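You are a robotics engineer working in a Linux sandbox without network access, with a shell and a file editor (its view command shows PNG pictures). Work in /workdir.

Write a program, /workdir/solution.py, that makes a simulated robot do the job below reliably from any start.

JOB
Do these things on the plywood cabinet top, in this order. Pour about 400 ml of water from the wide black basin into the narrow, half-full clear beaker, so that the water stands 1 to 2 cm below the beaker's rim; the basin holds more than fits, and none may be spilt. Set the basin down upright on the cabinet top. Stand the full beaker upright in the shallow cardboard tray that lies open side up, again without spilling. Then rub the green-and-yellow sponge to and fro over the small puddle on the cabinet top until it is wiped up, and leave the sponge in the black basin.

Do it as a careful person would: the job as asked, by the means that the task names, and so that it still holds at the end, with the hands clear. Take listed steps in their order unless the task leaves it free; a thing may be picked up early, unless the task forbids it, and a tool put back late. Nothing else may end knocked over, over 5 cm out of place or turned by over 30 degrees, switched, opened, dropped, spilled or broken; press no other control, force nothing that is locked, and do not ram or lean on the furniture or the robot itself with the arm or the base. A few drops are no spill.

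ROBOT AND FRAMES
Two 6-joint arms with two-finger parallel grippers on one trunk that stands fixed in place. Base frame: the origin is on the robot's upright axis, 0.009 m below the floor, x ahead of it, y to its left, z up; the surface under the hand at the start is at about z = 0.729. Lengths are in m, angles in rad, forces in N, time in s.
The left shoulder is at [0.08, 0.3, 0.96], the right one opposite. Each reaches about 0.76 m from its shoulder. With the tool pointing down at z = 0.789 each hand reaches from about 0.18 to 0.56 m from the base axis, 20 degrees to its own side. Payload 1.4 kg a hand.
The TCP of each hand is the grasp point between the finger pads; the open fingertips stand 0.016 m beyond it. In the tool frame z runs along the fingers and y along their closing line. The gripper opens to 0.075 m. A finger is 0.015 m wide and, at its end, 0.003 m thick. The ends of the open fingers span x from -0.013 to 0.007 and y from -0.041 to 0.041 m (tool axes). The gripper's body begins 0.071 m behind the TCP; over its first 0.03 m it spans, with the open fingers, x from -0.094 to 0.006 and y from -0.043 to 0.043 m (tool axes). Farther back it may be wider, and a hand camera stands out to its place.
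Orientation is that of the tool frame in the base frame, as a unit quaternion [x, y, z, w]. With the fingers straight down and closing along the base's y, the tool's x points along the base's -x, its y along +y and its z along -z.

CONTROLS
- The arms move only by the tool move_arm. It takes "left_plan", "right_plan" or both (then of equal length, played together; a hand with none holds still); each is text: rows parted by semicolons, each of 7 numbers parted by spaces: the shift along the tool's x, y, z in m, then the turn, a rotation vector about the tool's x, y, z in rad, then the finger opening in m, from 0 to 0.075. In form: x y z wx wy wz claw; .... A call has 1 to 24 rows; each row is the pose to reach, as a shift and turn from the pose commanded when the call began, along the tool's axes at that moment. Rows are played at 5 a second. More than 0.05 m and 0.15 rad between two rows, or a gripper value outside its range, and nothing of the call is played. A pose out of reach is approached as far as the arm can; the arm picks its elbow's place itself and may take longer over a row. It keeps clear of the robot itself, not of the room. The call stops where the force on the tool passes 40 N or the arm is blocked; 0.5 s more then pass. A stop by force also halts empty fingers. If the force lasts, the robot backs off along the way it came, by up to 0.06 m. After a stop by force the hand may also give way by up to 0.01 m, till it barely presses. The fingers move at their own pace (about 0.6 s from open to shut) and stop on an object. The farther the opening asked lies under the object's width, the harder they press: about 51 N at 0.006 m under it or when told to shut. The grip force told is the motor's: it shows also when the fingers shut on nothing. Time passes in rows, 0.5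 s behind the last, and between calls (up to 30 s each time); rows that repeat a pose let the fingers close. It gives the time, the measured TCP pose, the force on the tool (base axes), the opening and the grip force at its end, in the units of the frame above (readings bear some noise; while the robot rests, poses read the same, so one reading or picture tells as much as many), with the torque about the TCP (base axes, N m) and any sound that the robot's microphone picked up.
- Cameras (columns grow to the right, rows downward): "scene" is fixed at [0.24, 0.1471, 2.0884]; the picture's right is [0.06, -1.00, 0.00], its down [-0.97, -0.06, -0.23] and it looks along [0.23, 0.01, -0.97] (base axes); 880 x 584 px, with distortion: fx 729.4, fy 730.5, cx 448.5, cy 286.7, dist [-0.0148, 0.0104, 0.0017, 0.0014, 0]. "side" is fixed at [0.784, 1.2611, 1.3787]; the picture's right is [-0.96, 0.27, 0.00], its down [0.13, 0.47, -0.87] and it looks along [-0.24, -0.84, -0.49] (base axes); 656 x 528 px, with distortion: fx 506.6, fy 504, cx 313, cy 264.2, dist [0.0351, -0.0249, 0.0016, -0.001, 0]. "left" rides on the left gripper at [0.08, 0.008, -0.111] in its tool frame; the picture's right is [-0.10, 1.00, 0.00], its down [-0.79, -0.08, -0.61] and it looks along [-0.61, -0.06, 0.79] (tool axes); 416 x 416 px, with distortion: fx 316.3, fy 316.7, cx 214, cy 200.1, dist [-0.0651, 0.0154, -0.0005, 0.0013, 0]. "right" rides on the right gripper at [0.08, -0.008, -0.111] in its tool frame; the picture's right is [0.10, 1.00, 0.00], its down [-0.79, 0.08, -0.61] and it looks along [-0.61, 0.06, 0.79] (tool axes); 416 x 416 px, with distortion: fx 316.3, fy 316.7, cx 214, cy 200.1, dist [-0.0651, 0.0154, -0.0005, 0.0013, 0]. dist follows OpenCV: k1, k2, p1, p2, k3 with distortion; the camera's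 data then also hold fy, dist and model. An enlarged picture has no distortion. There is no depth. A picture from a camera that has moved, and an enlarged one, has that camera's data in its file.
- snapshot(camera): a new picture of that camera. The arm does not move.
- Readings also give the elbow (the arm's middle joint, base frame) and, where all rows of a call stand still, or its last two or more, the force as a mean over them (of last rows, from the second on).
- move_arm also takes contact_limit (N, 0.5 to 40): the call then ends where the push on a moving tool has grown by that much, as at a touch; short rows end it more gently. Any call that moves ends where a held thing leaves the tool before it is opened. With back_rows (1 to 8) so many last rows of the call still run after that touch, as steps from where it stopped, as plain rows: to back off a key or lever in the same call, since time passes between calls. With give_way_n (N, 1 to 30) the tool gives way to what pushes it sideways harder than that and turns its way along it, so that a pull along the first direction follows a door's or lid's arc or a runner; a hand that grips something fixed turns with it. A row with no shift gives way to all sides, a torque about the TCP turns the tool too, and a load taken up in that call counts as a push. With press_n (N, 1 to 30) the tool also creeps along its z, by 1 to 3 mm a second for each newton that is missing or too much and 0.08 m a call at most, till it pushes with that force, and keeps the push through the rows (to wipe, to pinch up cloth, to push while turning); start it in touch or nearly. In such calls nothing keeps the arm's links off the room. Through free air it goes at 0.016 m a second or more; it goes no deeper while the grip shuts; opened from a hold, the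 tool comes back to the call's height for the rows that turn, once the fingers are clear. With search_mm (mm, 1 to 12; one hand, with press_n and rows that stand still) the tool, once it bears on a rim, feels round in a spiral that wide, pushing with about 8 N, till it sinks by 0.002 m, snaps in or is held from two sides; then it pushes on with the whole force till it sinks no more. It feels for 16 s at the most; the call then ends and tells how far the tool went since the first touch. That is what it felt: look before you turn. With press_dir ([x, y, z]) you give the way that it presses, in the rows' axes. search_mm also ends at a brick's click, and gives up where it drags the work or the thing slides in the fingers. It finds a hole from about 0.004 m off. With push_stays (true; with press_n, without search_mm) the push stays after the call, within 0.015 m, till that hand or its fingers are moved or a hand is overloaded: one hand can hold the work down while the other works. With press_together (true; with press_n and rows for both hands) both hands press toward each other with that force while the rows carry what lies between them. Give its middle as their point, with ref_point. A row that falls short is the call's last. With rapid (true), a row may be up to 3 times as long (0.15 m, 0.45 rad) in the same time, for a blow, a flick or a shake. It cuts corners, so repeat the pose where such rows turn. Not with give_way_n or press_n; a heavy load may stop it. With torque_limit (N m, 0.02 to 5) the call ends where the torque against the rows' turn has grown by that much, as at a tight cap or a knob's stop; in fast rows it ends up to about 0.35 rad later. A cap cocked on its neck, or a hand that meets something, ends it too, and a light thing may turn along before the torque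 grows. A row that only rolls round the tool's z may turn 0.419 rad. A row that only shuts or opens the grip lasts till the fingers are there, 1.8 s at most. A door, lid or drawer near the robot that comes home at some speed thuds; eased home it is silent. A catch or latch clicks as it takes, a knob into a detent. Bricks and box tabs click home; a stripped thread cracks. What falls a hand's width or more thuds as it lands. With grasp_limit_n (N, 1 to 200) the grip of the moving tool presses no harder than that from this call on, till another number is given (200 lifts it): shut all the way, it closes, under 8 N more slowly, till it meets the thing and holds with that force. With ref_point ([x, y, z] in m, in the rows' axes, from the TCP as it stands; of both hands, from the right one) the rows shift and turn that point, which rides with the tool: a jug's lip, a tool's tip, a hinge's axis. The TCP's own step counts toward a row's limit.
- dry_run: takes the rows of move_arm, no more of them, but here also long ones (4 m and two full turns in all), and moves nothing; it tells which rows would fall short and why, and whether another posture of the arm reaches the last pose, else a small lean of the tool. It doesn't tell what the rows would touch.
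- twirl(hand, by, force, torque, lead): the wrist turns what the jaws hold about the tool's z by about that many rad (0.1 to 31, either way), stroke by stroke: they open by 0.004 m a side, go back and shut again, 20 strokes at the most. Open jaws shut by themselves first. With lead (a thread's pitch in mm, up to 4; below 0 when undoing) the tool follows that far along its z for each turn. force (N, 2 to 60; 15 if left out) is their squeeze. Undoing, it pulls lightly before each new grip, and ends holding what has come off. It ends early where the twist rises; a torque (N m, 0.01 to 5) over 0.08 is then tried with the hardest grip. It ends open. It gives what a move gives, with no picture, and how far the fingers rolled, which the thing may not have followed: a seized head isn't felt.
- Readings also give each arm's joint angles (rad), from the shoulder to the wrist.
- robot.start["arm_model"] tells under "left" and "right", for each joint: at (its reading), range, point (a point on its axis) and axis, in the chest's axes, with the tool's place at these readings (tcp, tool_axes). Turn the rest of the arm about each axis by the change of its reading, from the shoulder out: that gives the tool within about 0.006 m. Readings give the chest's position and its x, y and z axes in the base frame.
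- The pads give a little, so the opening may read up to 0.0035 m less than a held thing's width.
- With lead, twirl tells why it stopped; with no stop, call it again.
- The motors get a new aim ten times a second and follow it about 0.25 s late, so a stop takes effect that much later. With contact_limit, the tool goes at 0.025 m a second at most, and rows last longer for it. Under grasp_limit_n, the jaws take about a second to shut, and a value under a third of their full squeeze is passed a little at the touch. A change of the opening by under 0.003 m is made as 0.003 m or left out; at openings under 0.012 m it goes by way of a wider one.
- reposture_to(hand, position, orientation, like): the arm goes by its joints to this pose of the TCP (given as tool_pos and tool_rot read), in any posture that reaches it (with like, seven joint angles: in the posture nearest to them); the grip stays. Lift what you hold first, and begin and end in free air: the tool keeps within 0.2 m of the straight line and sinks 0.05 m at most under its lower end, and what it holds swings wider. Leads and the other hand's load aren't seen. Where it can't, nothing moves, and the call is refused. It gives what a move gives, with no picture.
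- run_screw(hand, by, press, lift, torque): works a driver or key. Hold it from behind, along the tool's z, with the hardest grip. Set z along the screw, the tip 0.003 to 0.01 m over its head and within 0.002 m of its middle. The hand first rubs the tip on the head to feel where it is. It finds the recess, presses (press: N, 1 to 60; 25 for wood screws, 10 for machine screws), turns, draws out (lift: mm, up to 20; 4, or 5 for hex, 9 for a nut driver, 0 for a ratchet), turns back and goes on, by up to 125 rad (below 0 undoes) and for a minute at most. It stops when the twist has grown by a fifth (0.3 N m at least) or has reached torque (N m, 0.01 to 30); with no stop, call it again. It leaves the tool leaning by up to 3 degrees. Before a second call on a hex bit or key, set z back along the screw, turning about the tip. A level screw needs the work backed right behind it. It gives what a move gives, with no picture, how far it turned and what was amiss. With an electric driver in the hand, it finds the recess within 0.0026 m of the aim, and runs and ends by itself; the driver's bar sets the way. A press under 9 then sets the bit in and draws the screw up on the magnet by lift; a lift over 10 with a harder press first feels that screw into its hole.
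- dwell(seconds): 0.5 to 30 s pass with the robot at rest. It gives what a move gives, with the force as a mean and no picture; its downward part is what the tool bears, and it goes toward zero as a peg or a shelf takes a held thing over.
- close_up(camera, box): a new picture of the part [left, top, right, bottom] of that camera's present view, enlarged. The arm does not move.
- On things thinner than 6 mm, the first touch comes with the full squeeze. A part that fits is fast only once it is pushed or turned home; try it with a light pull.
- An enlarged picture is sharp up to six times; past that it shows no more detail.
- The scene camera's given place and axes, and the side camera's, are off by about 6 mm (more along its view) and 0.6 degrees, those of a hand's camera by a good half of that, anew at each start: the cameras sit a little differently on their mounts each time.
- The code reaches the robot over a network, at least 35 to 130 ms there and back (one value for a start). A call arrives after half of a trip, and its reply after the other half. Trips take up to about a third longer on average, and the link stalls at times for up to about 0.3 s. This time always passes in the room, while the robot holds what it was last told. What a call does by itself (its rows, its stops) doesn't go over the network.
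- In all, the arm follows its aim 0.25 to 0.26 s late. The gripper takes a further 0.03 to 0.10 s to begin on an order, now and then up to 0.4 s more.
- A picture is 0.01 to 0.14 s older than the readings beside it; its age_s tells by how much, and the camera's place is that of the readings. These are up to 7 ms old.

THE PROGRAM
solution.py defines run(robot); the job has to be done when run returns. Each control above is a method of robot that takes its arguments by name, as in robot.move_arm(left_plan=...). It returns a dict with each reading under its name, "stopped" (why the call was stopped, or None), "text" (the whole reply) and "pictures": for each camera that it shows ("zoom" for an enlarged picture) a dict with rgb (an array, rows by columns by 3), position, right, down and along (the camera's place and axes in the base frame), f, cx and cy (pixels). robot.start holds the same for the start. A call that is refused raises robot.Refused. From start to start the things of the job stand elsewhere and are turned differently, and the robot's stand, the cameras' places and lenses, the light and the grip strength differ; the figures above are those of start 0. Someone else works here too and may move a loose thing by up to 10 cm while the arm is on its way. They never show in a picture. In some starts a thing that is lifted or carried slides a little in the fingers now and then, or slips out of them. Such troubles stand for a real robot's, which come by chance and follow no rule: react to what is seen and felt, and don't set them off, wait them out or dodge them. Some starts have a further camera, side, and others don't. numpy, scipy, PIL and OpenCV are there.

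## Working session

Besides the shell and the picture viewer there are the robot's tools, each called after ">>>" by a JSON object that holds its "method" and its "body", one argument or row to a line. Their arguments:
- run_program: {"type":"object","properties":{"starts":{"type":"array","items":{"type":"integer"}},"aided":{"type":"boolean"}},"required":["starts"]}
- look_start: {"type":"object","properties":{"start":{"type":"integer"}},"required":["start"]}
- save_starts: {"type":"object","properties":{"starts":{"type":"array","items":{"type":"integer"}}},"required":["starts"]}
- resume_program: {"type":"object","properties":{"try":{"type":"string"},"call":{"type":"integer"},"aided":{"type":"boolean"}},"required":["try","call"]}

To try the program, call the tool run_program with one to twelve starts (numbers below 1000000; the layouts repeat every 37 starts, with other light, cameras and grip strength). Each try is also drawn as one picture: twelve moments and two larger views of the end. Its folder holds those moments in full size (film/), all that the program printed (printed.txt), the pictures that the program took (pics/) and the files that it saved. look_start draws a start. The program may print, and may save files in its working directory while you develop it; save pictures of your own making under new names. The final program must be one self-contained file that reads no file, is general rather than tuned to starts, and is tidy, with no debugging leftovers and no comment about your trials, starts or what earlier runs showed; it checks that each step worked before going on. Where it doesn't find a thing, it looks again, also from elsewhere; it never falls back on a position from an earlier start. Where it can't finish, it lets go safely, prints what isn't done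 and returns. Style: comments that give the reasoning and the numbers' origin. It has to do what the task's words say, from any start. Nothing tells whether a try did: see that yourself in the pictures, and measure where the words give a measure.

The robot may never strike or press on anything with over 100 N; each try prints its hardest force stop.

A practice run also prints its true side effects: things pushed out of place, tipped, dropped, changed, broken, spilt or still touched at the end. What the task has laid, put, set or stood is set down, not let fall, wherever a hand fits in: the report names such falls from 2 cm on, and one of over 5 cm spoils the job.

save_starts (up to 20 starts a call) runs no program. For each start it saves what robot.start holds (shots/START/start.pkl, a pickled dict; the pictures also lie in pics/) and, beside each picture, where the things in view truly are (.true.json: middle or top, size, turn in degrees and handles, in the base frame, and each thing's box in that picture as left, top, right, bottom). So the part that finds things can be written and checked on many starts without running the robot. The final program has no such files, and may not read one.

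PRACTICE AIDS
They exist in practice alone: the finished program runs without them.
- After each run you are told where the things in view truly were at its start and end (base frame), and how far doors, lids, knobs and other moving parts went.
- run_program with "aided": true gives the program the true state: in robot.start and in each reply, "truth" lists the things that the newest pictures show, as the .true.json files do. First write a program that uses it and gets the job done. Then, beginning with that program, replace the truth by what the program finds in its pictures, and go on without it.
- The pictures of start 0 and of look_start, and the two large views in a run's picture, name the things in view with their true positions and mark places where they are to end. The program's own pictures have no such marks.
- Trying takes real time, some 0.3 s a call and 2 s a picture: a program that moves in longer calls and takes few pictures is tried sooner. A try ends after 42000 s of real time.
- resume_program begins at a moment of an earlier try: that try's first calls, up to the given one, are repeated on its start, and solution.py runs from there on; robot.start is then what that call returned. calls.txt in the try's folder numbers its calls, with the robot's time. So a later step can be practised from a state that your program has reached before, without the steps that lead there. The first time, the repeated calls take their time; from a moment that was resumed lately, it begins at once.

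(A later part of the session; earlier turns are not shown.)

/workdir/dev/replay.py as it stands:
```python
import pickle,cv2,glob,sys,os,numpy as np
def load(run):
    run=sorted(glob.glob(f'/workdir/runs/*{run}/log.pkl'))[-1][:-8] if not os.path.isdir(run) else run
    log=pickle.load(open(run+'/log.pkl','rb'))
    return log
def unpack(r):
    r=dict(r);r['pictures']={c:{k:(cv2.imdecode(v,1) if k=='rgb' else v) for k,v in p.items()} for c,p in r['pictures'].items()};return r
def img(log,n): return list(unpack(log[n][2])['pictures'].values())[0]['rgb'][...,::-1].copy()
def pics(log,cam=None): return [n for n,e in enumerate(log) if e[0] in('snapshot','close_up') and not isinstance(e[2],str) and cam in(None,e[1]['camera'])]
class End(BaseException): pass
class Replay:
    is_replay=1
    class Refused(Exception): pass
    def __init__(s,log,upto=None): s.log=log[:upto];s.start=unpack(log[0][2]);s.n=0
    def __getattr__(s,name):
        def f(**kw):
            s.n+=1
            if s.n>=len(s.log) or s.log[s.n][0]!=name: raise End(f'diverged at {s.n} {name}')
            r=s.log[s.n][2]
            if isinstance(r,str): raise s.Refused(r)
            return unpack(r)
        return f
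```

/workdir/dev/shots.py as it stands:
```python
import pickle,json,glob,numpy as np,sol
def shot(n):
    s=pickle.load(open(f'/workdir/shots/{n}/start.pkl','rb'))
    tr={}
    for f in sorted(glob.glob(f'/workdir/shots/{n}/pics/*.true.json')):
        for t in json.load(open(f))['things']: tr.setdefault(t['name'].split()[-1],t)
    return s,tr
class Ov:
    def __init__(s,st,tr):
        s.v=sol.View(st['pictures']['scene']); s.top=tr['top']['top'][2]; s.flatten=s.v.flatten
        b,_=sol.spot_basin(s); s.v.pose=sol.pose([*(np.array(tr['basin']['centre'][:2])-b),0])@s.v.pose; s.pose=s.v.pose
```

```bash
cd /workdir/dev; cat src/50_see.py; ls ../runs/025_start58/pics | head -60
```

```text
# -------------------------------------------------------------------- seeing

class Edges:
    """Where the edges of a picture lie and which way they run, whatever their contrast."""

    def __init__(self, view, near, size=0.0007):
        """`size` is the blur in metres at the distance of the point `near`."""
        sigma = max(size * view.scale(near), 1.0)
        v, u = np.gradient(blur(np.log(view.rgb + 30.0), sigma), axis=(0, 1))
        uu, vv, uv = (u * u).sum(-1), (v * v).sum(-1), (u * v).sum(-1)
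        energy = uu + vv + 1e-12
        strongest = cv2.dilate(energy, disc(2 * sigma)) + 3 * np.percentile(energy, 40)
        self.view = view
        self.field = np.dstack([vv - uu, -2 * uv]) / np.sqrt(energy * strongest)[..., None]

    def support(self, curves):
        """For each of some like, closed curves: how much of what is in view runs along an edge."""
        view = self.view
        pixels = view.project(curves)
        shown = view.shows(pixels[0]) & ~hidden(view.pose[:3, 3], curves[0], view.balls)
        u, v = np.moveaxis(np.roll(pixels, -1, 1) - np.roll(pixels, 1, 1), -1, 0)
        field = cv2.remap(self.field, np.float32(np.clip(pixels, -9, 1e4)), None, cv2.INTER_LINEAR)
        along = ((field[..., 0] * (u * u - v * v) + field[..., 1] * 2 * u * v)
                 / (u * u + v * v + 1e-9))
        return np.maximum(along, 0) @ shown / max(shown.sum(), len(shown) / 4)


def search(score, start, spread, rounds=8):
    """Maximise a score by drawing samples ever closer round the best ones."""
    random = np.random.default_rng(0)
    best = np.array([start], float)
    samples = start + random.uniform(-1, 1, (900, len(start))) * spread
    for _ in range(rounds):
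        samples = np.r_[best, samples]
        scores = score(samples)
        best = samples[np.argsort(-scores)[:24]]
        a, b, c = random.integers(0, [6, 24, 24], (250, 3)).T
        samples = best[a] + random.uniform(0.1, 0.8, (250, 1)) * (best[b] - best[c])
    return best[0], scores.max()


def fit_rim(edges, vessel, place, spread):
    """The vessel's place, shifted by up to `spread` till its rim lies on edges; and how well."""
    radii = [vessel.rim, vessel.rim - WALL] if vessel is BEAKER else [vessel.rim]
    rims = [apply(place, ring(radius, vessel.height, 72)) for radius in radii]
    shift, support = search(lambda shifts: np.mean([edges.support(rim + shifts[:, None])
                                                    for rim in rims], 0), np.zeros(3), spread)
    return pose(shift) @ place, support


def fit_level(edges, place, low):
    """The height over the beaker's foot at which the water meets its wall; and how clearly."""
    levels = np.arange(low, BEAKER.height - 0.005, 0.00025)
    lines = [ring(BEAKER.inner(level), level, 72) for level in levels]
    support = edges.support(apply(place, lines))
    DBG('level', locals())
    return levels[support.argmax()], support.max()


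def basin_depth(view, place):
    """The water's depth in the basin: up to there it greys the black of the far wall."""
    away = place[:3, 3] - view.pose[:3, 3]
    ways = heading(np.arctan2(away[1], away[0]) + np.linspace(-1, 1, 41))
    levels = np.arange(0, BASIN.height - 0.01, 0.00025)[:, None]
    wall = place[:3, 3] + ways[:, None] * BASIN.inner(levels) + levels * UP
    tone = np.log(np.median(view.sample(view.project(wall)).mean(-1), 0) + 20)
    return levels[ndimage.gaussian_filter1d(tone, 8, order=1).argmin(), 0]


def fit_held(views, vessel, place, pivot):
    """A held vessel's true place: the expected one, turned about the grip and slid a little.

    `pivot` is the grip in the vessel's frame. A slide round the wall changes nothing on a round
    vessel, which leaves three turns and two shifts.
    """
    spread = np.array([12 * DEG, 16 * DEG, 16 * DEG, 0.006, 0.014])

    def moved(changes):
        T = np.tile(np.eye(4), (len(changes), 1, 1))
        T[:, :3, :3] = Rotation.from_rotvec(changes[:, :3]).as_matrix()
        T[:, 1:3, 3] = changes[:, 3:]
        return place @ pose(pivot) @ T @ pose(-pivot)

    def score(changes):
        T = moved(changes).transpose(0, 2, 1)
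        supports = [edges.support(line @ T[:, :3, :3] + T[:, 3:, :3]) for edges, line in lines]
        return np.mean(supports, 0) - 0.04 * ((changes / spread) ** 2).sum(1)    # small is likelier

    change = np.zeros(5)
    for size, reach in ((0.005, 1.0), (0.002, 0.4), (0.0007, 0.15)):
        guess = moved(change[None])[0]
        lines = [(Edges(view, guess[:3, 3], size), vessel.contour(guess, view)) for view in views]
        change, support = search(score, change, reach * spread, rounds=16)
    return moved(change[None])[0], support


class Map:
    """The scene camera's pictures laid flat at some height, in colours relative to plywood."""

    def __init__(self, overview, height, step=0.002, solid=None):
        self.grid, self.z = Grid(WORK_LOW, WORK_HIGH, step), overview.top + height
        image, self.seen = overview.flatten(self.grid, self.z, solid)
        # Brightness, then red against blue, then pink against green, weighted so that pale and
        # dark grain give the same.
        mix = np.float32([[1 / 3, 1, 1], [1 / 3, 0, -1.45], [1 / 3, -1, 0.45]])
        image = blur(image, 1.0)
        tones = np.log(image + 10) @ mix
        # Of the brighter half of the area, the plywood is the warmer part.
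        wood = self.seen & (tones[..., 0] > np.median(tones[self.seen, 0]))
        wood &= tones[..., 1] > np.percentile(tones[wood, 1], 40)
        # Where the camera cuts off red or green at 255, the wood's hue tells how much is missing.
        cut = image[..., :2] > max(249, np.percentile(image[wood].max(-1), 3))
        hue = tones[..., 2:] - np.median(tones[wood & ~cut.any(-1), 2])
        tones += (cut * np.maximum(-hue / mix[:2, 2], 0)) @ mix[:2]
        self.light, self.warm, self.pink = np.moveaxis(tones - np.median(tones[wood], 0), -1, 0)
        self.tone = self.light + 0.6 * self.warm        # the grain cancels in this

    def mean(self, image, inner, outer):
        """For each cell, the image's mean over a ring round it."""
        radius = norm(Grid.around([0, 0], (outer // self.grid.step + 1) * self.grid.step + 1e-9,
                                  self.grid.step).xy, axis=-1)
        kernel = np.float32((radius >= inner) & (radius <= outer))
        return cv2.filter2D(np.float32(image * self.seen), -1, kernel / kernel.sum(),
                            borderType=cv2.BORDER_CONSTANT)

    def plywood(self):
        """The bare top, wet or dry: the large stretches in the colours of the wood."""
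        light, warm, pink = (blur(tone, 1.5) for tone in (self.light, self.warm, self.pink))
        wood = (self.seen & (light > -0.45) & (warm > -0.075) & (warm < 0.2)
                & (pink > -0.04) & (pink < 0.009 + 0.1 * np.maximum(warm, 0)))
        wood = cv2.morphologyEx(cv2.medianBlur(np.uint8(wood), 5), cv2.MORPH_OPEN, disc(4))
        parts, _ = ndimage.label(wood)
        sizes = np.bincount(parts.ravel(), weights=wood.ravel())
        large = np.uint8(sizes[parts] > sizes.max() / 4)
        return cv2.morphologyEx(large, cv2.MORPH_CLOSE, disc(8)) > 0      # knots

    def hull(self, points):
        """The cells within the convex hull of these points."""
        corners = cv2.convexHull(np.int32(np.round(self.grid.cell(points))[:, ::-1]))
        return cv2.fillConvexPoly(np.zeros(self.seen.shape, np.uint8), corners, 1) > 0

    def depth_in(self, mask):
        """How far each cell lies inside the mask, in metres; negative outside."""
        distance = ndimage.distance_transform_edt
        return (distance(mask) - distance(~mask)) * self.grid.step

    def peak(self, score):
        return self.grid.place(np.unravel_index(score.argmax(), score.shape)), score.max()


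def ramp(value, zero, one):
    return np.clip((value - zero) / (one - zero), 0, 1)


def spot_basin(overview):
    """A black ring of the basin's size on a bright ground; and how well it fits (1 at best)."""
    flat = Map(overview, BASIN.height)
    dark, bright = ramp(flat.light, -0.7, -1.2), ramp(flat.light, -0.9, -0.5)
    return flat.peak(flat.mean(dark, BASIN.rim - 0.01, BASIN.rim)
                     + flat.mean(bright, BASIN.rim, BASIN.rim + 0.015) - 1)


def spot_beaker(overview, level):
    """The water in the beaker shows as a pale disc, colder and greener than what is round it."""
    flat = Map(overview, level)
    water = (ramp(blur(flat.pink, 1.5), -0.015, -0.035) * ramp(flat.pink, -0.2, -0.12)
             * ramp(flat.warm, -0.04, -0.09) * ramp(flat.light, -0.7, -0.5)
             * ramp(flat.light, 0.1, 0.0))
    radius = BEAKER.inner(level)
    return flat.peak(flat.mean(water, 0, radius) - flat.mean(water, radius, radius + 0.015))


def spot_tray(overview, beaker, last=None):
    """The open tray's place. Its unbleached inside is pinker than plywood and other cardboard.

    Where the arm hides one of its ends, many places fit; then the nearest to the last one counts.
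    """
    flat = Map(overview, TRAY_WALL, 0.004, BEAKER.outline(beaker, 0.005))
    card = (ramp(flat.pink, 0.004, 0.014) * ramp(flat.pink, 0.09, 0.06)
            * ramp(np.abs(flat.warm + 0.03), 0.11, 0.07) * ramp(flat.light, -0.8, -0.5))
    offsets, found = Grid.around([0, 0], 0.24 + 1e-9, flat.grid.step).at_height(0), []
    doubt = 0 if last is None else 0.4 * norm(flat.grid.xy - last[:2, 3], axis=-1)
    for angle in np.arange(0, 180, 2) * DEG:
        out = (np.abs(offsets @ rz(angle))[..., :2] - TRAY_OUTSIDE / 2).max(-1)
        inside, border = out < 0, (out >= 0.006) & (out < 0.026)
        kernel = np.float32(inside / inside.sum() - 0.5 * border / border.sum())
        middle, fit = flat.peak(cv2.filter2D(np.float32((card - 0.4) * flat.seen), -1, kernel,
                                             borderType=cv2.BORDER_CONSTANT) - doubt)
        found.append((pose([*middle, overview.top + TRAY_FLOOR], rz(angle)), fit))
    return max(found, key=lambda entry: entry[1])


def green(image):
    level = np.log(image + 10)
    return level[..., 1] - np.maximum(level[..., 0], level[..., 2]) > 0.1


def spot_sponge(source, grid, top):
    """The sponge's place on the top (x along it), from its green face; None if there is none."""
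    image, seen = source.flatten(grid, top + SPONGE[2])
    mask = cv2.morphologyEx(np.uint8(green(blur(image, 1.0)) & seen), cv2.MORPH_OPEN, disc(2))
    found = [(0, None)]
    for outline in cv2.findContours(mask, cv2.RETR_EXTERNAL, cv2.CHAIN_APPROX_NONE)[0]:
        points = np.float32(grid.place(outline[:, 0, ::-1]))
        middle, size, angle = cv2.minAreaRect(points)
        if cv2.contourArea(points) > 0.8 * size[0] * size[1]:
            # Seen aslant, the green of its sides adds up to a fifth to its size.
            found.append((0.2 - np.abs(np.sort(size)[::-1] / SPONGE[:2] - 1).max(),
                          pose([*middle, top], rz((angle + 90 * (size[1] > size[0])) * DEG))))
    DBG('spot', locals())
    return max(found, key=RATING)[1]


def closed_edge(flat, bare, middle):
    """The outline round `middle` along which the wood turns brighter; and how much of it does."""
    radii = np.arange(0.02, 0.09, 0.0015)
    points = middle + (ring(1.0, count=72)[:, None] * radii[:, None])[..., :2]
    tone = flat.grid.value(flat.tone, points)
    # A shore is a step both over 6 mm and over 18 mm; a streak in the grain only the first.
    step = np.minimum(*(ndimage.convolve1d(tone, np.r_[1, np.zeros(gap), -1], mode="nearest")
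                        for gap in (3, 11)))
    step = np.where(flat.grid.value(bare, points) > 0.5, ramp(step, 0.015, 0.05), 0.25)
    total = np.tile(step, (2, 1))       # twice round, so that the path closes
    for ray in range(1, len(total)):
        total[ray] += ndimage.maximum_filter1d(total[ray - 1], 7)
    path = [total[-1].argmax()]
    for row in total[-2::-1]:
        low = max(path[-1] - 3, 0)
        path.append(low + row[low:path[-1] + 4].argmax())
    rays, path = np.arange(36, 108) % 72, path[::-1][36:108]
    return points[rays, path], step[rays, path].mean()


def spot_puddle(flat):
    """The outline of the likeliest puddle on the bare top; and how clear it is (1 at best).

    Water darkens the wood by a tenth. So do stains and shadows, but they have no sharp outline
    all round.
    """
    bare, tone = flat.depth_in(flat.plywood() & flat.seen) > 0.005, np.maximum(flat.tone, -0.25)
    inner, outer = (flat.mean(tone * bare, *span) / (flat.mean(bare, *span) + 1e-3)
                    for span in ((0, 0.04), (0.05, 0.075)))
    score, found = (outer - inner) * (flat.mean(bare, 0, 0.035) > 0.8), []
    for _ in range(12):
        middle, _ = flat.peak(score)
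        found.append(closed_edge(flat, bare, middle))
        score[norm(flat.grid.xy - middle, axis=-1) < 0.03] = 0
    DBG('puddle', locals())
    return max(found, key=lambda entry: entry[1])


def still_wet(outline, before, after):
    """The spots in or near the puddle's outline that are wet now, by the change of the picture."""
    corners = np.int32(np.round(before.grid.cell(outline))[:, ::-1])
    puddle = cv2.fillPoly(np.zeros(before.seen.shape, np.uint8), [corners], 1) > 0
    depth = before.depth_in(puddle)
    near = (depth > -0.05) & (before.depth_in(before.plywood() & after.plywood()) > 0.012)
    shore = near & (depth < -0.005) & (depth > -0.02)
    was, now = (np.median(flat.tone[shore]) - blur(flat.tone, 1.5) for flat in (before, after))
    full = max(np.median(was[puddle]), 0.05)       # how much the water darkens the wood
    # A spot has to be dark as well, or a reflection that has gone would count as new water.
    wet = np.uint8(near & ((now - was) / full + blur(puddle, 1.5) > 0.6) & (now > 0.3 * full))
    DBG('wet', locals())
    return before.grid.xy[cv2.morphologyEx(wet, cv2.MORPH_OPEN, disc(3)) > 0]
000_left.json
000_left.png
000_right.json
000_right.png
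000_scene.json
000_scene.png
000_side.json
000_side.png
006_zoom.json
006_zoom.png
007_zoom.json
007_zoom.png
008_zoom.json
008_zoom.png
009_zoom.json
009_zoom.png
012_right.json
012_right.png
014_right.json
014_right.png
017_right.json
017_right.png
021_right.json
021_right.png
023_right.json
023_right.png
029_left.json
029_left.png
031_left.json
031_left.png
034_left.json
034_left.png
038_left.json
038_left.png
040_left.json
040_left.png
044_zoom.json
044_zoom.png
046_zoom.json
046_zoom.png
047_zoom.json
047_zoom.png
048_zoom.json
048_zoom.png
049_zoom.json
049_zoom.png
050_zoom.json
050_zoom.png
058_zoom.json
058_zoom.png
063_zoom.json
063_zoom.png
070_zoom.json
070_zoom.png
074_zoom.json
074_zoom.png
076_zoom.json
076_zoom.png
077_zoom.json
077_zoom.png
```

View /workdir/runs/025_start58/film.png

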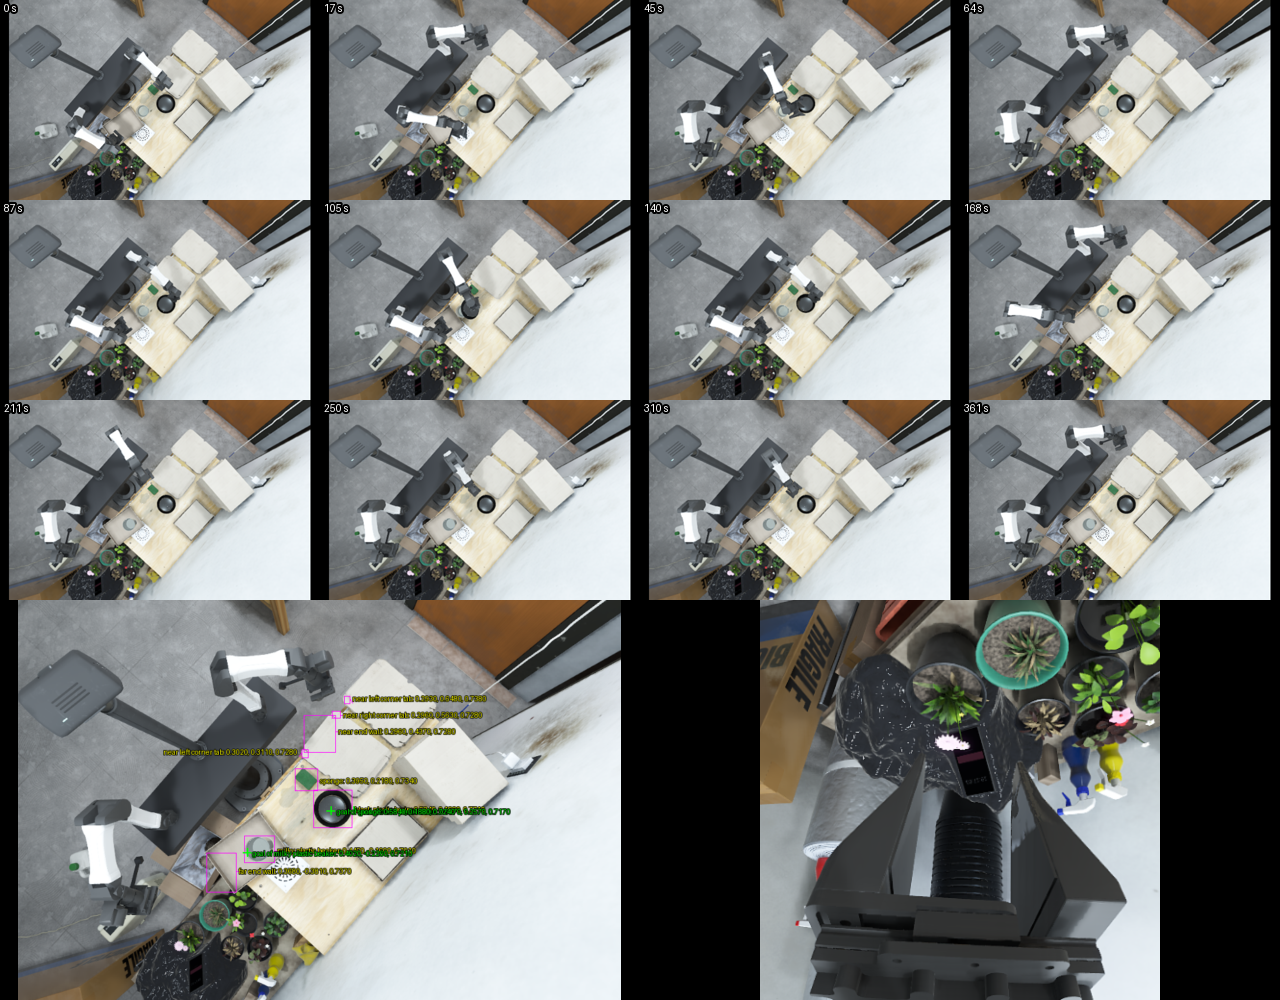

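```bash
cd /workdir/dev; cat t_pu.py; cat rigs.py; cat sum.py; ls ov | wc -l; ls ov | tail -20; cat ../runs/025_start58/say.txt | head -70
```

```text
import pickle,glob,json,sys,time
from sol import *
import sol;sol.DBG=lambda *a:0
P=json.load(open('pud.json'))
for red in map(float,sys.argv[1:]):
  R=[];S=[]
  for f in sorted(glob.glob('ov/*.pkl')):
    s=int(f[3:-4]);o=pickle.load(open(f,'rb'));r=[];F=[]
    if red:
        flat=Map(o[0][0],0,.004);k=red/np.median(o[0][0].flatten(flat.grid,flat.z)[0][flat.plywood()][:,0])
        for ov,_ in o:
            for t in ov.tiles: t.rgb=np.uint8(np.clip(t.rgb*k,0,255))
    for ov,b in o:
        flat=Map(ov,0,.0015,BEAKER.outline(b));out,c=spot_puddle(flat);F.append((out,flat))
        r.append(c*(1 if norm(out.mean(0)-P[str(s%37)][:2])<.025 else -1))
    r+=[len(still_wet(F[1][0],F[1][1],F[k][1]))*.0225 for k in (0,2)]
    R.append(r);S.append(s)
  R=np.array(R);S=np.array(S);print('red',red)
  for k,name in enumerate(('first','before','after','wet still')):
    i=np.argsort(R[:,k])[:5];print('  ',name,[(int(S[j]),round(float(R[j,k]),2)) for j in i])
  print('   wet after',[(int(s),round(float(w))) for s,w in zip(S,R[:,4]) if w and s not in (0,11,13,3,4,5,33)])
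from replay import *
import sol
def rig_of(run):
    """calibrated rig + first overview of a logged run"""
    log=load(run); r=Replay(log); rig=sol.Rig(r); sol._Proxy.truth=None
    sol.calibrate(rig); ov=sol.scene_overview(rig)
    return log,rig,ov
def view_of(log,rig,n):
    r=unpack(log[n][2]); v=sol.View(list(r['pictures'].values())[0])
    k=n
    while isinstance(log[k][2],str) or 'left_tool_pos' not in log[k][2]: k-=1
    rig.reply=log[k][2]; v.pose=rig.camera_pose(log[n][1]['camera'])
    for a in rig.arms.values(): a.claw=float(a.read('opening'))
    v.balls=np.concatenate([a.balls(a.now()) for a in rig.arms.values()]); return v
def tru(log,name,n=None):
    for k in (range(len(log)) if n is None else range(n,-1,-1)):
        for t in (not isinstance(log[k][2],str) and log[k][2].get('truth')) or []:
            if name in t['name']: return t

def draw(v,curves,h=520):
    k=h/v.rgb.shape[0]; im=cv2.resize(v.rgb[...,::-1],None,fx=k,fy=k,interpolation=cv2.INTER_CUBIC)
    for c,col in zip(curves,[(0,255,0),(0,0,255),(255,0,0),(0,255,255)]*3):
        hid=sol.hidden(v.pose[:3,3],c,v.balls)
        for p,x in zip((v.project(c)+.5)*k-.5,hid): cv2.circle(im,tuple(int(a*16) for a in np.clip(p,-99,9999)),18,(255,0,255) if x else col,-1,cv2.LINE_AA,4)
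    return im
import sys,glob,re
for f in sorted(glob.glob('/workdir/runs/%s*/say.txt'%sys.argv[1])):
    t=re.sub(r'array|[(),\x27]','',re.sub(' +',' ',open(f).read())).replace('[ ','[').replace(' ]',']')
    print(f.split('start')[1][:-8],'dips',*['%d/%d'%(float(a)*1e3,float(b)*1e3) for a,b in re.findall(r'wanted (\S+) poured (\S+)',t)],'L',*re.findall(r'infer (\S+)',t)[-1:],*re.findall(r'found beaker.*level \[(\S+)',t)[-1:],
      'best',*re.findall(r'best .* (\S+)$',t,re.M),'down',*[a.split()[2]+'/'+b.split()[2] for a,b in re.findall(r'down lag \[(.*?)\].*F \[(.*?)\]',t)],'wet',*re.findall(r'WET cm2 (\S+)',t),'pud',*re.findall(r'puddle \[\[.*?\] (\S+) \[.*?\] (\S+)\]',t)[-1:],*re.findall(r'TROUBLE.*|NOTE.*|STOPPED.{25}|Trace',t))
34
23.pkl
24.pkl
25.pkl
26.pkl
27.pkl
28.pkl
29.pkl
3.pkl
30.pkl
31.pkl
32.pkl
33.pkl
34.pkl
36.pkl
4.pkl
5.pkl
6.pkl
7.pkl
8.pkl
9.pkl
[34 60s] calib rms [1.8 0.8 1.1 1.6 0.9 1.8 0.8 0.7 1.  1. ] top 0.7133 true [0.667, 0.257, 0.717] scene [-0.5 -0.7  0.8  0.8  0.2 -2.1]
[34 60s]    right dq [-0.3  0.6 -1.5  3.7 -1.2  1.5] seat [-2.7 -2.3 -8.7] tips [  3.1 -35.7   2.5  41.5]
[34 60s]    left dq [ 0.4  0.9 -1.  -1.1  0.7  0.2] seat [-2.7  1.  -4.7] tips [  4.9 -36.4   5.4  41.4]
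[39 60s] found basin [0.5778 0.1921] fit 0.87 0.61 level 53.8 ('err', array([ 0.8,  3.1, -4.2]), 'tilt', 0.0, 0)
[40 60s] found beaker [0.4575 0.003 ] fit 0.81 0.61 level [ 73. 676.] ('err', array([-1.5, -1. , -3.7]), 'tilt', 0.0, 0)
[40 60s] puddle [([0.64, 0.43], 0.88), ([0.76, 0.42], 0.82)]
[40 60s] best pick up the basin and pour from it 0.78
[40 60s] best watch the beaker 1.05
[40 60s] plan pitch 40 yaws [-12, -12] spot [0.578 0.192] [-126, -105]
[46 79s] stands basin scene 0.69 [ 0.3 -1.3  0. ]
[49 83s] at lag [0.3 0.1 0.6] [-0.1 -0.3  0. ] o 0.045 F [0.6 0.4 1.1]
[50 83s] stands basin scene 0.68 [-0.  0.  0.]
[53 87s] at lag [ 1.  -0.2  0.5] [ 0.  -0.5 -0.3] o 0.0089 F [-0.7 -0.6  1.1]
[56 90s] stands beaker scene 0.62 [-0.1  0.   0. ]
[59 94s] stands beaker scene 0.61 [0.  0.1 0. ]
[62 97s] held 0.66 rot [1.7 1.3 2.5] shift [0.1 2.  0.4] lag [ 0.8  2.7 -0.8] o 0.0085 ('err', array([ 0.3,  1.7, -1.7]), 'tilt', 24.4, 23)
[65 99s] held 0.68 rot [-1.4  0.2  0.2] shift [0.  1.1 0.2] lag [-0.2  2.1 -0.2] o 0.0085 ('err', array([-0.6,  1.4, -0.8]), 'tilt', 21.1, 21)
[70 104s] held 0.56 rot [-0.4 -1.7 -0.1] shift [ 0.1 -0.9  2.6] lag [ 3.3 -0.2  2.7] o 0.0085 ('err', array([ 1.1,  0.9, -2. ]), 'tilt', 28.0, 28)
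[73 106s] level right 74.8 0.73 0.69 [-1.1 -3.2  6.7]
[76 113s] level right 99.8 0.71 0.62 [-1.1 -3.1  6.6]
[76 113s] DIP litres 0.705 wanted 0.255 poured 0.2 infer 99.8 tilts [27.8 49.8 37.2] 18
[79 115s] held 0.53 rot [ 0.7 -1.7  0.3] shift [-0.2  1.8 -5.8] lag [-0.5 -0.3 -2.7] o 0.0083 ('err', array([-1.1,  0.6, -1. ]), 'tilt', 37.6, 37)
[82 116s] held 0.55 rot [0.1 0.2 0.2] shift [ 0.   0.1 -0.3] lag [-0.9 -0.1 -3. ] o 0.0083 ('err', array([-0.3,  1.4, -1.2]), 'tilt', 36.6, 35)
[85 119s] level right 99.8 0.72 0.64 [-1.1 -3.1  6.6]
[88 127s] level right 121.8 0.72 0.62 [-1.1 -3.1  6.6]
[88 127s] DIP litres 0.471 wanted 0.212 poured 0.184 infer 121.8 tilts [36.3 60.9 46.9] 19
[94 136s] held 0.6 rot [-2.8 -0.7  3. ] shift [-0.1 -2.3  3.5] lag [-1.4  0.9 -1.3] o 0.0079 ('err', array([-3.6,  1.8, -2.9]), 'tilt', 3.1, 6)
[97 138s] held 0.61 rot [ 0.  -1.1  0.4] shift [-0.  -2.9 -1.2] lag [-3.   2.1 -4.3] o 0.0079 ('err', array([-2.6,  2.6, -2.2]), 'tilt', 0.5, 5)
[102 145s] down lag [ 2.1 -0.1  8.4] [-0.3 -0.4  0.1] o 0.0079 F [-2.5  0.1  5.5]
[114 160s] found basin [0.5852 0.1906] fit 0.86 0.6 level 40.2 ('err', array([ 1.2,  2.6, -4.2]), 'tilt', 0.0, 0)
[115 160s] found beaker [0.4578 0.0029] fit 0.81 0.57 level [121.5 561.3] ('err', array([-1.2, -1.1, -3.7]), 'tilt', 0.0, 0)
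[115 160s] tray [ 0.4   -0.228] 0.69 [-2. -2.]
[115 160s] best carry the beaker 0.98
[115 160s] plan pitch 30 yaws [38, 21] spot [ 0.4473 -0.1625] False
[119 171s] stands beaker scene 0.6 [0.7 1.7 0. ]
[122 175s] at lag [ 0.1 -0.  -0.3] [-0.1 -0.1  0.1] o 0.045 F [ 0.1 -0.6  1.3]
[123 175s] stands beaker scene 0.65 [-0.5  0.1  0. ]
[126 179s] at lag [ 0.3 -0.2 -0.8] [-0.3 -0.3 -0.2] o 0.0054 F [-2.4  0.   1. ]
[134 188s] tray2 [ 0.4   -0.224] 0.35 room 25.5
[138 195s] down lag [1.2 0.6 0.4] [ 0.3 -0.3  0.2] o 0.0054 F [-1.   0.8  3.3]
[148 204s] found basin [0.5852 0.1907] fit 0.86 0.6 level 32.0 ('err', array([ 1.2,  2.7, -4.2]), 'tilt', 0.0, 0)
[149 204s] found beaker [ 0.4417 -0.1654] fit 0.82 0.57 level [105.  565.6] ('err', array([-3.3, -5.4, -7.7]), 'tilt', 0.0, 1)
[149 204s] tray [ 0.4   -0.228] 0.59 [-2. -2.]
[154 204s] found basin [0.5852 0.1907] fit 0.86 0.6 level 32.0 ('err', array([ 1.2,  2.7, -4.2]), 'tilt', 0.0, 0)
[155 204s] found beaker [ 0.4418 -0.1654] fit 0.82 0.57 level [120.  562.6] ('err', array([-3.2, -5.4, -7.7]), 'tilt', 0.0, 1)
[155 204s] puddle [([0.64, 0.43], 0.87), ([0.76, 0.42], 0.8)]
[155 204s] best pick up the sponge 1.1
[159 214s] sponge [0.394  0.2206] hand-scene [ 2.6 -1.9] [-2.   3.6]
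[163 218s] at lag [-1.3  1.2 -1.2] [-0.   0.1 -0. ] o 0.0748 F [-2.2  0.7  0.1]
[164 219s] STOPPED stopped in row 2 (left hand): the held thing left the tool; the commanded pose is now the measured one
[165 221s] best reach the puddle -0.15
[165 221s] TROUBLE there is no way to reach the puddle
[180 236s] found basin [0.5852 0.1907] fit 0.86 0.6 level 32.0 ('err', array([ 1.2,  2.7, -4.2]), 'tilt', 0.0, 0)
[181 236s] found beaker [ 0.4418 -0.1653] fit 0.82 0.56 level [105.  570.1] ('err', array([-3.2, -5.3, -7.7]), 'tilt', 0.0, 1)
[181 236s] puddle [([0.64, 0.43], 0.88), ([0.76, 0.42], 0.8)]
[181 236s] best pick up the sponge 1.1
[185 244s] sponge [0.3946 0.2206] hand-scene [ 3.1 -1.3] [-1.4  3.6]
[189 248s] at lag [ 0.9 -0.2 -0.2] [-0.  -0.1 -0.1] o 0.0744 F [ 0.5 -0.9  2.4]
[190 250s] STOPPED stopped in row 2 (left hand): the held thing left the tool; the commanded pose is now the measured one
[191 251s] best reach the puddle -0.15
[191 251s] TROUBLE there is no way to reach the puddle
[206 267s] found basin [0.5852 0.1907] fit 0.86 0.6 level 32.2 ('err', array([ 1.2,  2.7, -4.2]), 'tilt', 0.0, 0)
[207 267s] found beaker [ 0.4418 -0.1653] fit 0.82 0.56 level [104.8 568.2] ('err', array([-3.2, -5.3, -7.7]), 'tilt', 0.0, 1)
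[207 267s] puddle [([0.64, 0.43], 0.88), ([0.76, 0.42], 0.8)]
[207 267s] best pick up the sponge 1.1
[211 275s] sponge [0.3939 0.2209] hand-scene [ 2.3 -1.3] [-2.1  2.9]
[215 279s] at lag [ 0.3  0.3 -1. ] [-0.1 -0.1  0.1] o 0.075 F [-4.1 -0.2  2.9]
[216 281s] STOPPED stopped in row 1 (left hand): the held thing left the tool; the commanded pose is now the measured one
[217 282s] STOPPED stopped in row 2 (left hand): the held thing left the tool; the commanded pose is now the measured one
[219 284s] best reach the puddle -0.15
```

```bash
cd /workdir/dev; cat replay.py; cat mk.sh; ls; cat src/30_calib.py
```

```text
import pickle,cv2,glob,sys,os,numpy as np
def load(run):
    run=sorted(glob.glob(f'/workdir/runs/*{run}/log.pkl'))[-1][:-8] if not os.path.isdir(run) else run
    log=pickle.load(open(run+'/log.pkl','rb'))
    return log
def unpack(r):
    r=dict(r);r['pictures']={c:{k:(cv2.imdecode(v,1) if k=='rgb' else v) for k,v in p.items()} for c,p in r['pictures'].items()};return r
def img(log,n): return list(unpack(log[n][2])['pictures'].values())[0]['rgb'][...,::-1].copy()
def pics(log,cam=None): return [n for n,e in enumerate(log) if e[0] in('snapshot','close_up') and not isinstance(e[2],str) and cam in(None,e[1]['camera'])]
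class End(BaseException): pass
class Replay:
    is_replay=1
    class Refused(Exception): pass
    def __init__(s,log,upto=None): s.log=log[:upto];s.start=unpack(log[0][2]);s.n=0
    def __getattr__(s,name):
        def f(**kw):
            s.n+=1
            if s.n>=len(s.log) or s.log[s.n][0]!=name: raise End(f'diverged at {s.n} {name}')
            r=s.log[s.n][2]
            if isinstance(r,str): raise s.Refused(r)
            return unpack(r)
        return f
#!/bin/bash
# mk.sh [experiment] : development build with the logging wrapper
cd /workdir/dev; cat src/*.py $1 wrap.py dbg.py > sol.py && cp sol.py ../solution.py && python3 -c "import sol"
base0.py
bk.py
c_tr.py
calls.py
dbg.py
drips.py
e0.py
e1.py
e2.py
e3.py
e4.py
e5.py
e6.py
e7.py
ed.py
final.py
fitm.py
fitm2.py
fitm3.py
fric.py
grab.py
kin.py
list.py
loc0.py
loc1.py
mk.sh
mkov.py
mkraw.py
ov
p.py
pud.json
reach.py
reach2.py
replay.py
rigs.py
runs_005_start19.cal
runs_005_start35.cal
s.sh
sh0.png
sh1.png
sh2.png
sheet.py
shots.py
sol.py
src
src_ctx1
src_ctx2
src_ctx3
src_ctx4
sum.py
t_all.py
t_dip.py
t_dk.py
t_gf.py
t_h.py
t_ht.py
t_lv.py
t_mv.py
t_mv2.py
t_o.py
t_pd.py
t_pl.py
t_ps.py
t_pu.py
t_rub.py
t_slip.py
t_sp.py
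t_top.py
t_tr.py
t_tr2.py
t_tr3.py
t_tr4.py
t_v.py
t_yaw.py
t_z.py
tips.py
up.py
v.py
wrap.py
# --------------------------------------------------------------- calibration

# All that either arm can reach on the cabinet, with a border.
WORK_LOW, WORK_HIGH = np.array([0.18, -0.66]), np.array([1.04, 0.48])
# Middle of the last 4 mm of the open fingers' outline, in the tool frame.
FINGERTIPS = np.array([[0.004, -0.0400, 0.0135], [0.004, 0.0400, 0.0135]])
# Places over the cabinet (for the left arm) with pitch, lean and roll in degrees: each shows
# the top to the hand camera, and together they work every joint.
SURVEY_POSES = (((0.42, 0.19, 0.97), 8, 0, 0), ((0.53, 0.21, 0.98), 22, -15, 65),
                ((0.60, 0.13, 1.00), 45, 25, 95), ((0.50, -0.02, 0.98), 30, -20, -70),
                ((0.42, 0.03, 0.96), 14, 20, -35))


class Overview:
    """Pictures that together cover the work area."""

    def __init__(self, top, tiles):
        self.top, self.tiles = top, tiles

    def flatten(self, grid, z, solid=None):
        image = np.zeros(grid.xy.shape[:2] + (3,), np.float32)
        seen = np.zeros(grid.xy.shape[:2], bool)
        for tile in self.tiles:
            part, shown = tile.flatten(grid, z, solid)
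            image[shown], seen = part[shown], seen | shown
        return image, seen


def scene_overview(rig):
    """The scene camera's, enlarged in four parts."""
    left, top, right, bottom = rig.box_round("scene", [
        [x, y, rig.top] for x in (WORK_LOW[0], WORK_HIGH[0]) for y in (WORK_LOW[1], WORK_HIGH[1])])
    u, v = (left + right) / 2, (top + bottom) / 2
    return Overview(rig.top, [rig.look("scene", box=[a, b, c, d])
                              for a, c in ((left, u + 6), (u - 6, right))
                              for b, d in ((top, v + 6), (v - 6, bottom))])


def hand_overview(rig):
    return Overview(rig.top, [view for arm in rig.arms.values() for view, _ in survey(rig, arm)])


def survey(rig, arm):
    """The hand camera's pictures of the top, each with the joint angles as read."""
    found = []
    for place, pitch, lean, roll in SURVEY_POSES:
        place = np.array(place) * [1, arm.sign, 1]
        arm.travel(pose(place, tool_axes(arm.bearing(place), pitch * DEG,
                                         lean * DEG * arm.sign, roll * DEG * arm.sign)))
        found.append((rig.look(arm.side), arm.joints(arm.told())))
    arm.park()
    return found


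def grain(image, seen):
    """Fine detail of the bright surfaces, whatever the light; dark things are masked out."""
    level = np.log(image + 20) @ np.float32([0.2, 0.3, 0.5])
    bright = image.mean(-1)
    mask = cv2.erode(np.uint8(seen & (bright > 0.5 * np.percentile(bright[seen], 80))), disc(2))
    fine, coarse = (blur(level * mask, s) / (blur(mask, s) + 1e-6) for s in (1, 3))
    return np.tanh((fine - coarse) * mask / 0.02), mask


def peak_shift(before, peak, after):
    """Where a parabola through three samples has its top."""
    return 0.5 * (before - after) / np.minimum(before + after - 2 * peak, -1e-9)


def match_grain(view, pattern, grid, z):
    """Pairs of a hand camera's rays and the spots of the mapped top that they meet."""
    half = 14
    flat = np.array([[grid.step, 0, grid.low[0]], [0, grid.step, grid.low[1]],
                     [0, 0, z], [0, 0, 1]])
    cell_to_pixel = view.K @ inv(view.pose)[:3] @ flat
    cells = grid.cell(grid.xy)
    offset = grid.at_height(z) - view.pose[:3, 3]
    steep = (norm(offset, axis=-1) < 2.25 * -offset[..., 2]) & (offset @ view.pose[:3, 2] > 0)
    # The first search covers 6 degrees of error; each fit straightens the next one's patches.
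    for search, tolerance in ((40, 4.0), (10, 1.5), (3, 0.6)):
        pixels = cv2.perspectiveTransform(cells, cell_to_pixel)
        detail, mask = grain(view.sample(pixels), view.shows(pixels) & steep)
        edge, pairs = half + search, []
        usable = cv2.blur(np.float32(mask), (2 * half + 1,) * 2)[edge:-edge:10, edge:-edge:10] > 0.8
        for i, j in np.argwhere(usable) * 10 + edge:
            fit = cv2.matchTemplate(pattern[i - edge:i + edge + 1, j - edge:j + edge + 1],
                                    detail[i - half:i + half + 1, j - half:j + half + 1],
                                    cv2.TM_CCOEFF_NORMED)
            a, b = np.unravel_index(fit.argmax(), fit.shape)
            if fit[a, b] > 0.5 and 0 < a < 2 * search and 0 < b < 2 * search:
                pairs.append([i, j, i + a - search + peak_shift(*fit[a - 1:a + 2, b]),
                              j + b - search + peak_shift(*fit[a, b - 1:b + 2])])
        if len(pairs) < 30:
            return None
        here, there = np.float32(pairs)[:, :2].copy(), np.float32(pairs)[:, 2:].copy()
        H, agree = cv2.findHomography(here, there, cv2.RANSAC, tolerance)
        if H is None or agree.sum() < 30:
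            return None
        cell_to_pixel = cell_to_pixel @ inv(H)
    there = there[agree.ravel() > 0].astype(float)
    there = there[np.linspace(0, len(there) - 1, 30).astype(int)]
    pixels = cv2.perspectiveTransform(there[None], cell_to_pixel)[0]
    return view.rays(pixels), np.c_[grid.place(there), np.full(len(there), z)]


def fingertip_rays(views, mount):
    """The fingers are what stays dark in all of a hand's pictures."""
    gray = np.max([blur(view.rgb.mean(-1), 0.6) for view in views], 0)
    expected = apply(inv(mount), FINGERTIPS) @ views[0].K.T
    tips = []
    for u, v in (expected[:, :2] / expected[:, 2:] - 40).astype(int):
        patch = cv2.resize(gray[v:v + 80, u:u + 80], (320, 320), interpolation=cv2.INTER_CUBIC)
        parts, _ = ndimage.label(patch < (np.percentile(patch, 1) + np.median(patch)) / 2)
        if not parts[-1].any():
            return None
        rows, columns = np.nonzero(parts == np.bincount(parts[-1])[1:].argmax() + 1)
        end = rows < rows.min() + 32
        tips.append([u + (columns[end].mean() - 1.5) / 4, v + (rows[end].mean() - 1.5) / 4])
    return views[0].rays(tips)


def calibrate(rig):
    """Bring both arms, three cameras and the cabinet top into one frame.

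    The hands lie up to 6 degrees off their readings, too much for a full beaker. The plywood's
    grain, seen by the scene camera and from several poses of each hand, gives the joint offsets,
    the cameras' true places and the top's height in one least-squares fit.
    """
    grid = Grid(WORK_LOW, WORK_HIGH, 0.0015)
    rig.park()
    pattern, _ = grain(*scene_overview(rig).flatten(grid, rig.top))
    sights, tips = [], {}
    homes = {arm: arm.home for arm in (rig.right, rig.left)}
    for arm in homes:
        views, angles = zip(*survey(rig, arm))
        for view, q in zip(views, angles):
            pairs = match_grain(view, pattern, grid, rig.top)
            if pairs:
                sights.append((arm, q, pairs[0], apply(inv(rig.scene_pose), pairs[1])))
        if sum(sight[0] is arm for sight in sights) < 2:
            raise Trouble(f"the {arm.side} camera doesn't make out the cabinet top")
        tips[arm] = fingertip_rays(views, arm.mount)

    # Unknowns, in units of the errors that the robot's description gives: the scene camera, the
    # top's height, and for each arm its joint offsets, its camera's seat and the few millimetres
    # by which the TCP is off in the start pose.
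    arm_spread = ([0.006, 0.012, 0.012, 0.06, 0.04, 0.05] + 3 * [0.004] + [0.003, 0.003, 0.005]
                  + 3 * [0.002])
    spread = np.array(3 * [0.008] + [0.005, 0.005, 0.01] + [0.015] + 2 * arm_spread)

    def unpack(scaled):
        x, found = scaled * spread, {}
        for (arm, home), part in zip(homes.items(), x[7:].reshape(2, -1)):
            shift = part[12:] + (arm.forward(home) - arm.forward(home + part[:6]))[:3, 3]
            found[arm] = part[:6], shift, arm.mount @ small_pose(part[6:])
        return rig.scene_pose @ small_pose(x), rig.top + x[6], found

    def misfit(scaled):
        scene, top, found = unpack(scaled)
        errors = [0.3 * scaled]
        for arm, q, hand_rays, scene_rays in sights:
            offsets, shift, mount = found[arm]
            camera = pose(shift) @ arm.forward(q + offsets) @ mount
            gap = hit_level(camera, hand_rays, top) - hit_level(scene, scene_rays, top)
            errors.append(gap[:, :2].ravel() / 0.01)
        for arm, rays in tips.items():
            if rays is not None:
                seen = hit_level(found[arm][2], rays, FINGERTIPS[0, 2])
                errors.append((seen - FINGERTIPS)[:, :2].ravel() / 0.002)
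        return np.concatenate(errors)

    fit = least_squares(misfit, np.zeros(len(spread)), loss="soft_l1")
    DBG('calib', locals())
    rig.scene_pose, rig.top, found = unpack(fit.x)
    for arm, (offsets, shift, mount) in found.items():
        q = arm.joints(arm.command)
        arm.offsets, arm.shift, arm.mount = offsets, shift, mount
        arm.shoulder = arm.shoulder + shift
        arm.command, arm.aim = arm.forward(q), arm.forward(q + offsets)
```

```bash
cd /workdir/dev; cat mkov.py; cat t_o.py; cat t_all.py; ls ../runs | tail -30
```

```text
# cache, for each logged run, the scene overviews: first, before wiping, after wiping
from rigs import *
from sol import *
import re
os.makedirs('ov',exist_ok=True)
runs={}
for f in sorted(glob.glob('/workdir/runs/0[12]*/say.txt')):
    t=open(f).read()
    if 'WET cm2' in t and 'FAKE' not in t or '021' in f: runs[int(f.split('start')[1][:-8])]=f[:-8]
for s,d in list(runs.items())[int(sys.argv[1])::2]:
    if os.path.exists(f'ov/{s}.pkl'): continue
    t=open(d+'/say.txt').read()
    try: log,rig,ov=rig_of(d)
    except BaseException as e: print(s,repr(e)); continue
    sc=[n for n in pics(log,'scene')];groups=[n for n in sc if n-1 not in sc and all(n+k in sc for k in range(6))]
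    nw=int(re.findall(r'\[(\d+) \S+ WET',t)[0]);nb=int(re.findall(r'\[(\d+) \S+ puddle',t)[-1])
    out=[]
    for n in (groups[0],max(g for g in groups if g<nb),max(g for g in groups if g<nw)):
        b=[m for m in re.findall(r'\[(\d+) \S+ found beaker \[(.*?)\]',t) if int(m[0])>=n][0][1]
        out.append((Overview(rig.top,[view_of(log,rig,n+k) for k in range(4)]),pose([*map(float,b.split()),rig.top])))
    pickle.dump(out,open(f'ov/{s}.pkl','wb'))
import pickle,glob,json,sys,time,sol
from sol import *
sol.DBG=lambda *a:0;ref={}
for red in (0,250,258):
  R=[];S=[]
  for f in sorted(glob.glob('ov/*.pkl')):
    s=int(f[3:-4]);o=pickle.load(open(f,'rb'))[:2];r=[]
    if red:
        flat=Map(o[0][0],0,.004);k=red/np.median(o[0][0].flatten(flat.grid,flat.z)[0][flat.plywood()][:,0])
        for ov,_ in o:
            for t in ov.tiles: t.rgb=np.uint8(np.clip(t.rgb*k,0,255))
    for i,(ov,b) in enumerate(o):
        t,ft=spot_tray(ov,b)
        for j,(p,c) in enumerate((spot_basin(ov),spot_beaker(ov,(.07,.125)[i]),(t[:2,3],ft))):
            r.append(c*(1 if norm(p-ref.setdefault((s,i,j),b[:2,3] if j==1 else p))<.018 else -1))
    R.append(r);S.append(s)
  R=np.array(R);print('red',red,[(n,[(S[j],round(float(R[j,k]),2)) for j in np.argsort(R[:,k])[:2]]) for k,n in enumerate(('ba','be','tr')*2)],flush=True)
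from shots import *
from sol import *
import os,sys
P=json.load(open('pud.json'));R=[]
for n in sorted(map(int,os.listdir('/workdir/shots'))):
    st,tr=shot(n);ov=Ov(st,tr);bk=pose([*tr['beaker']['centre'][:2],ov.top])
    out,c=spot_puddle(Map(ov,0,.0015,BEAKER.outline(bk)));e=norm(out.mean(0)-P.get(str(n%37),out.mean(0))[:2])
    if c<.8 or e>.025 or n in (33,42,53,58): R.append('%d:%.2f%s'%(n,c,'' if e<.025 else out.mean(0).round(2)))
print(*R)
018_start15
018_start16
018_start8
019_start14
019_start17
019_start18
019_start20
019_start21
019_start23
020_start1
020_start22
020_start24
020_start25
020_start26
020_start27
020_start28
020_start6
020_start9
021_start29
021_start30
021_start31
022_start27
022_start32
022_start33
022_start34
022_start36
025_start33
025_start42
025_start53
025_start58
```

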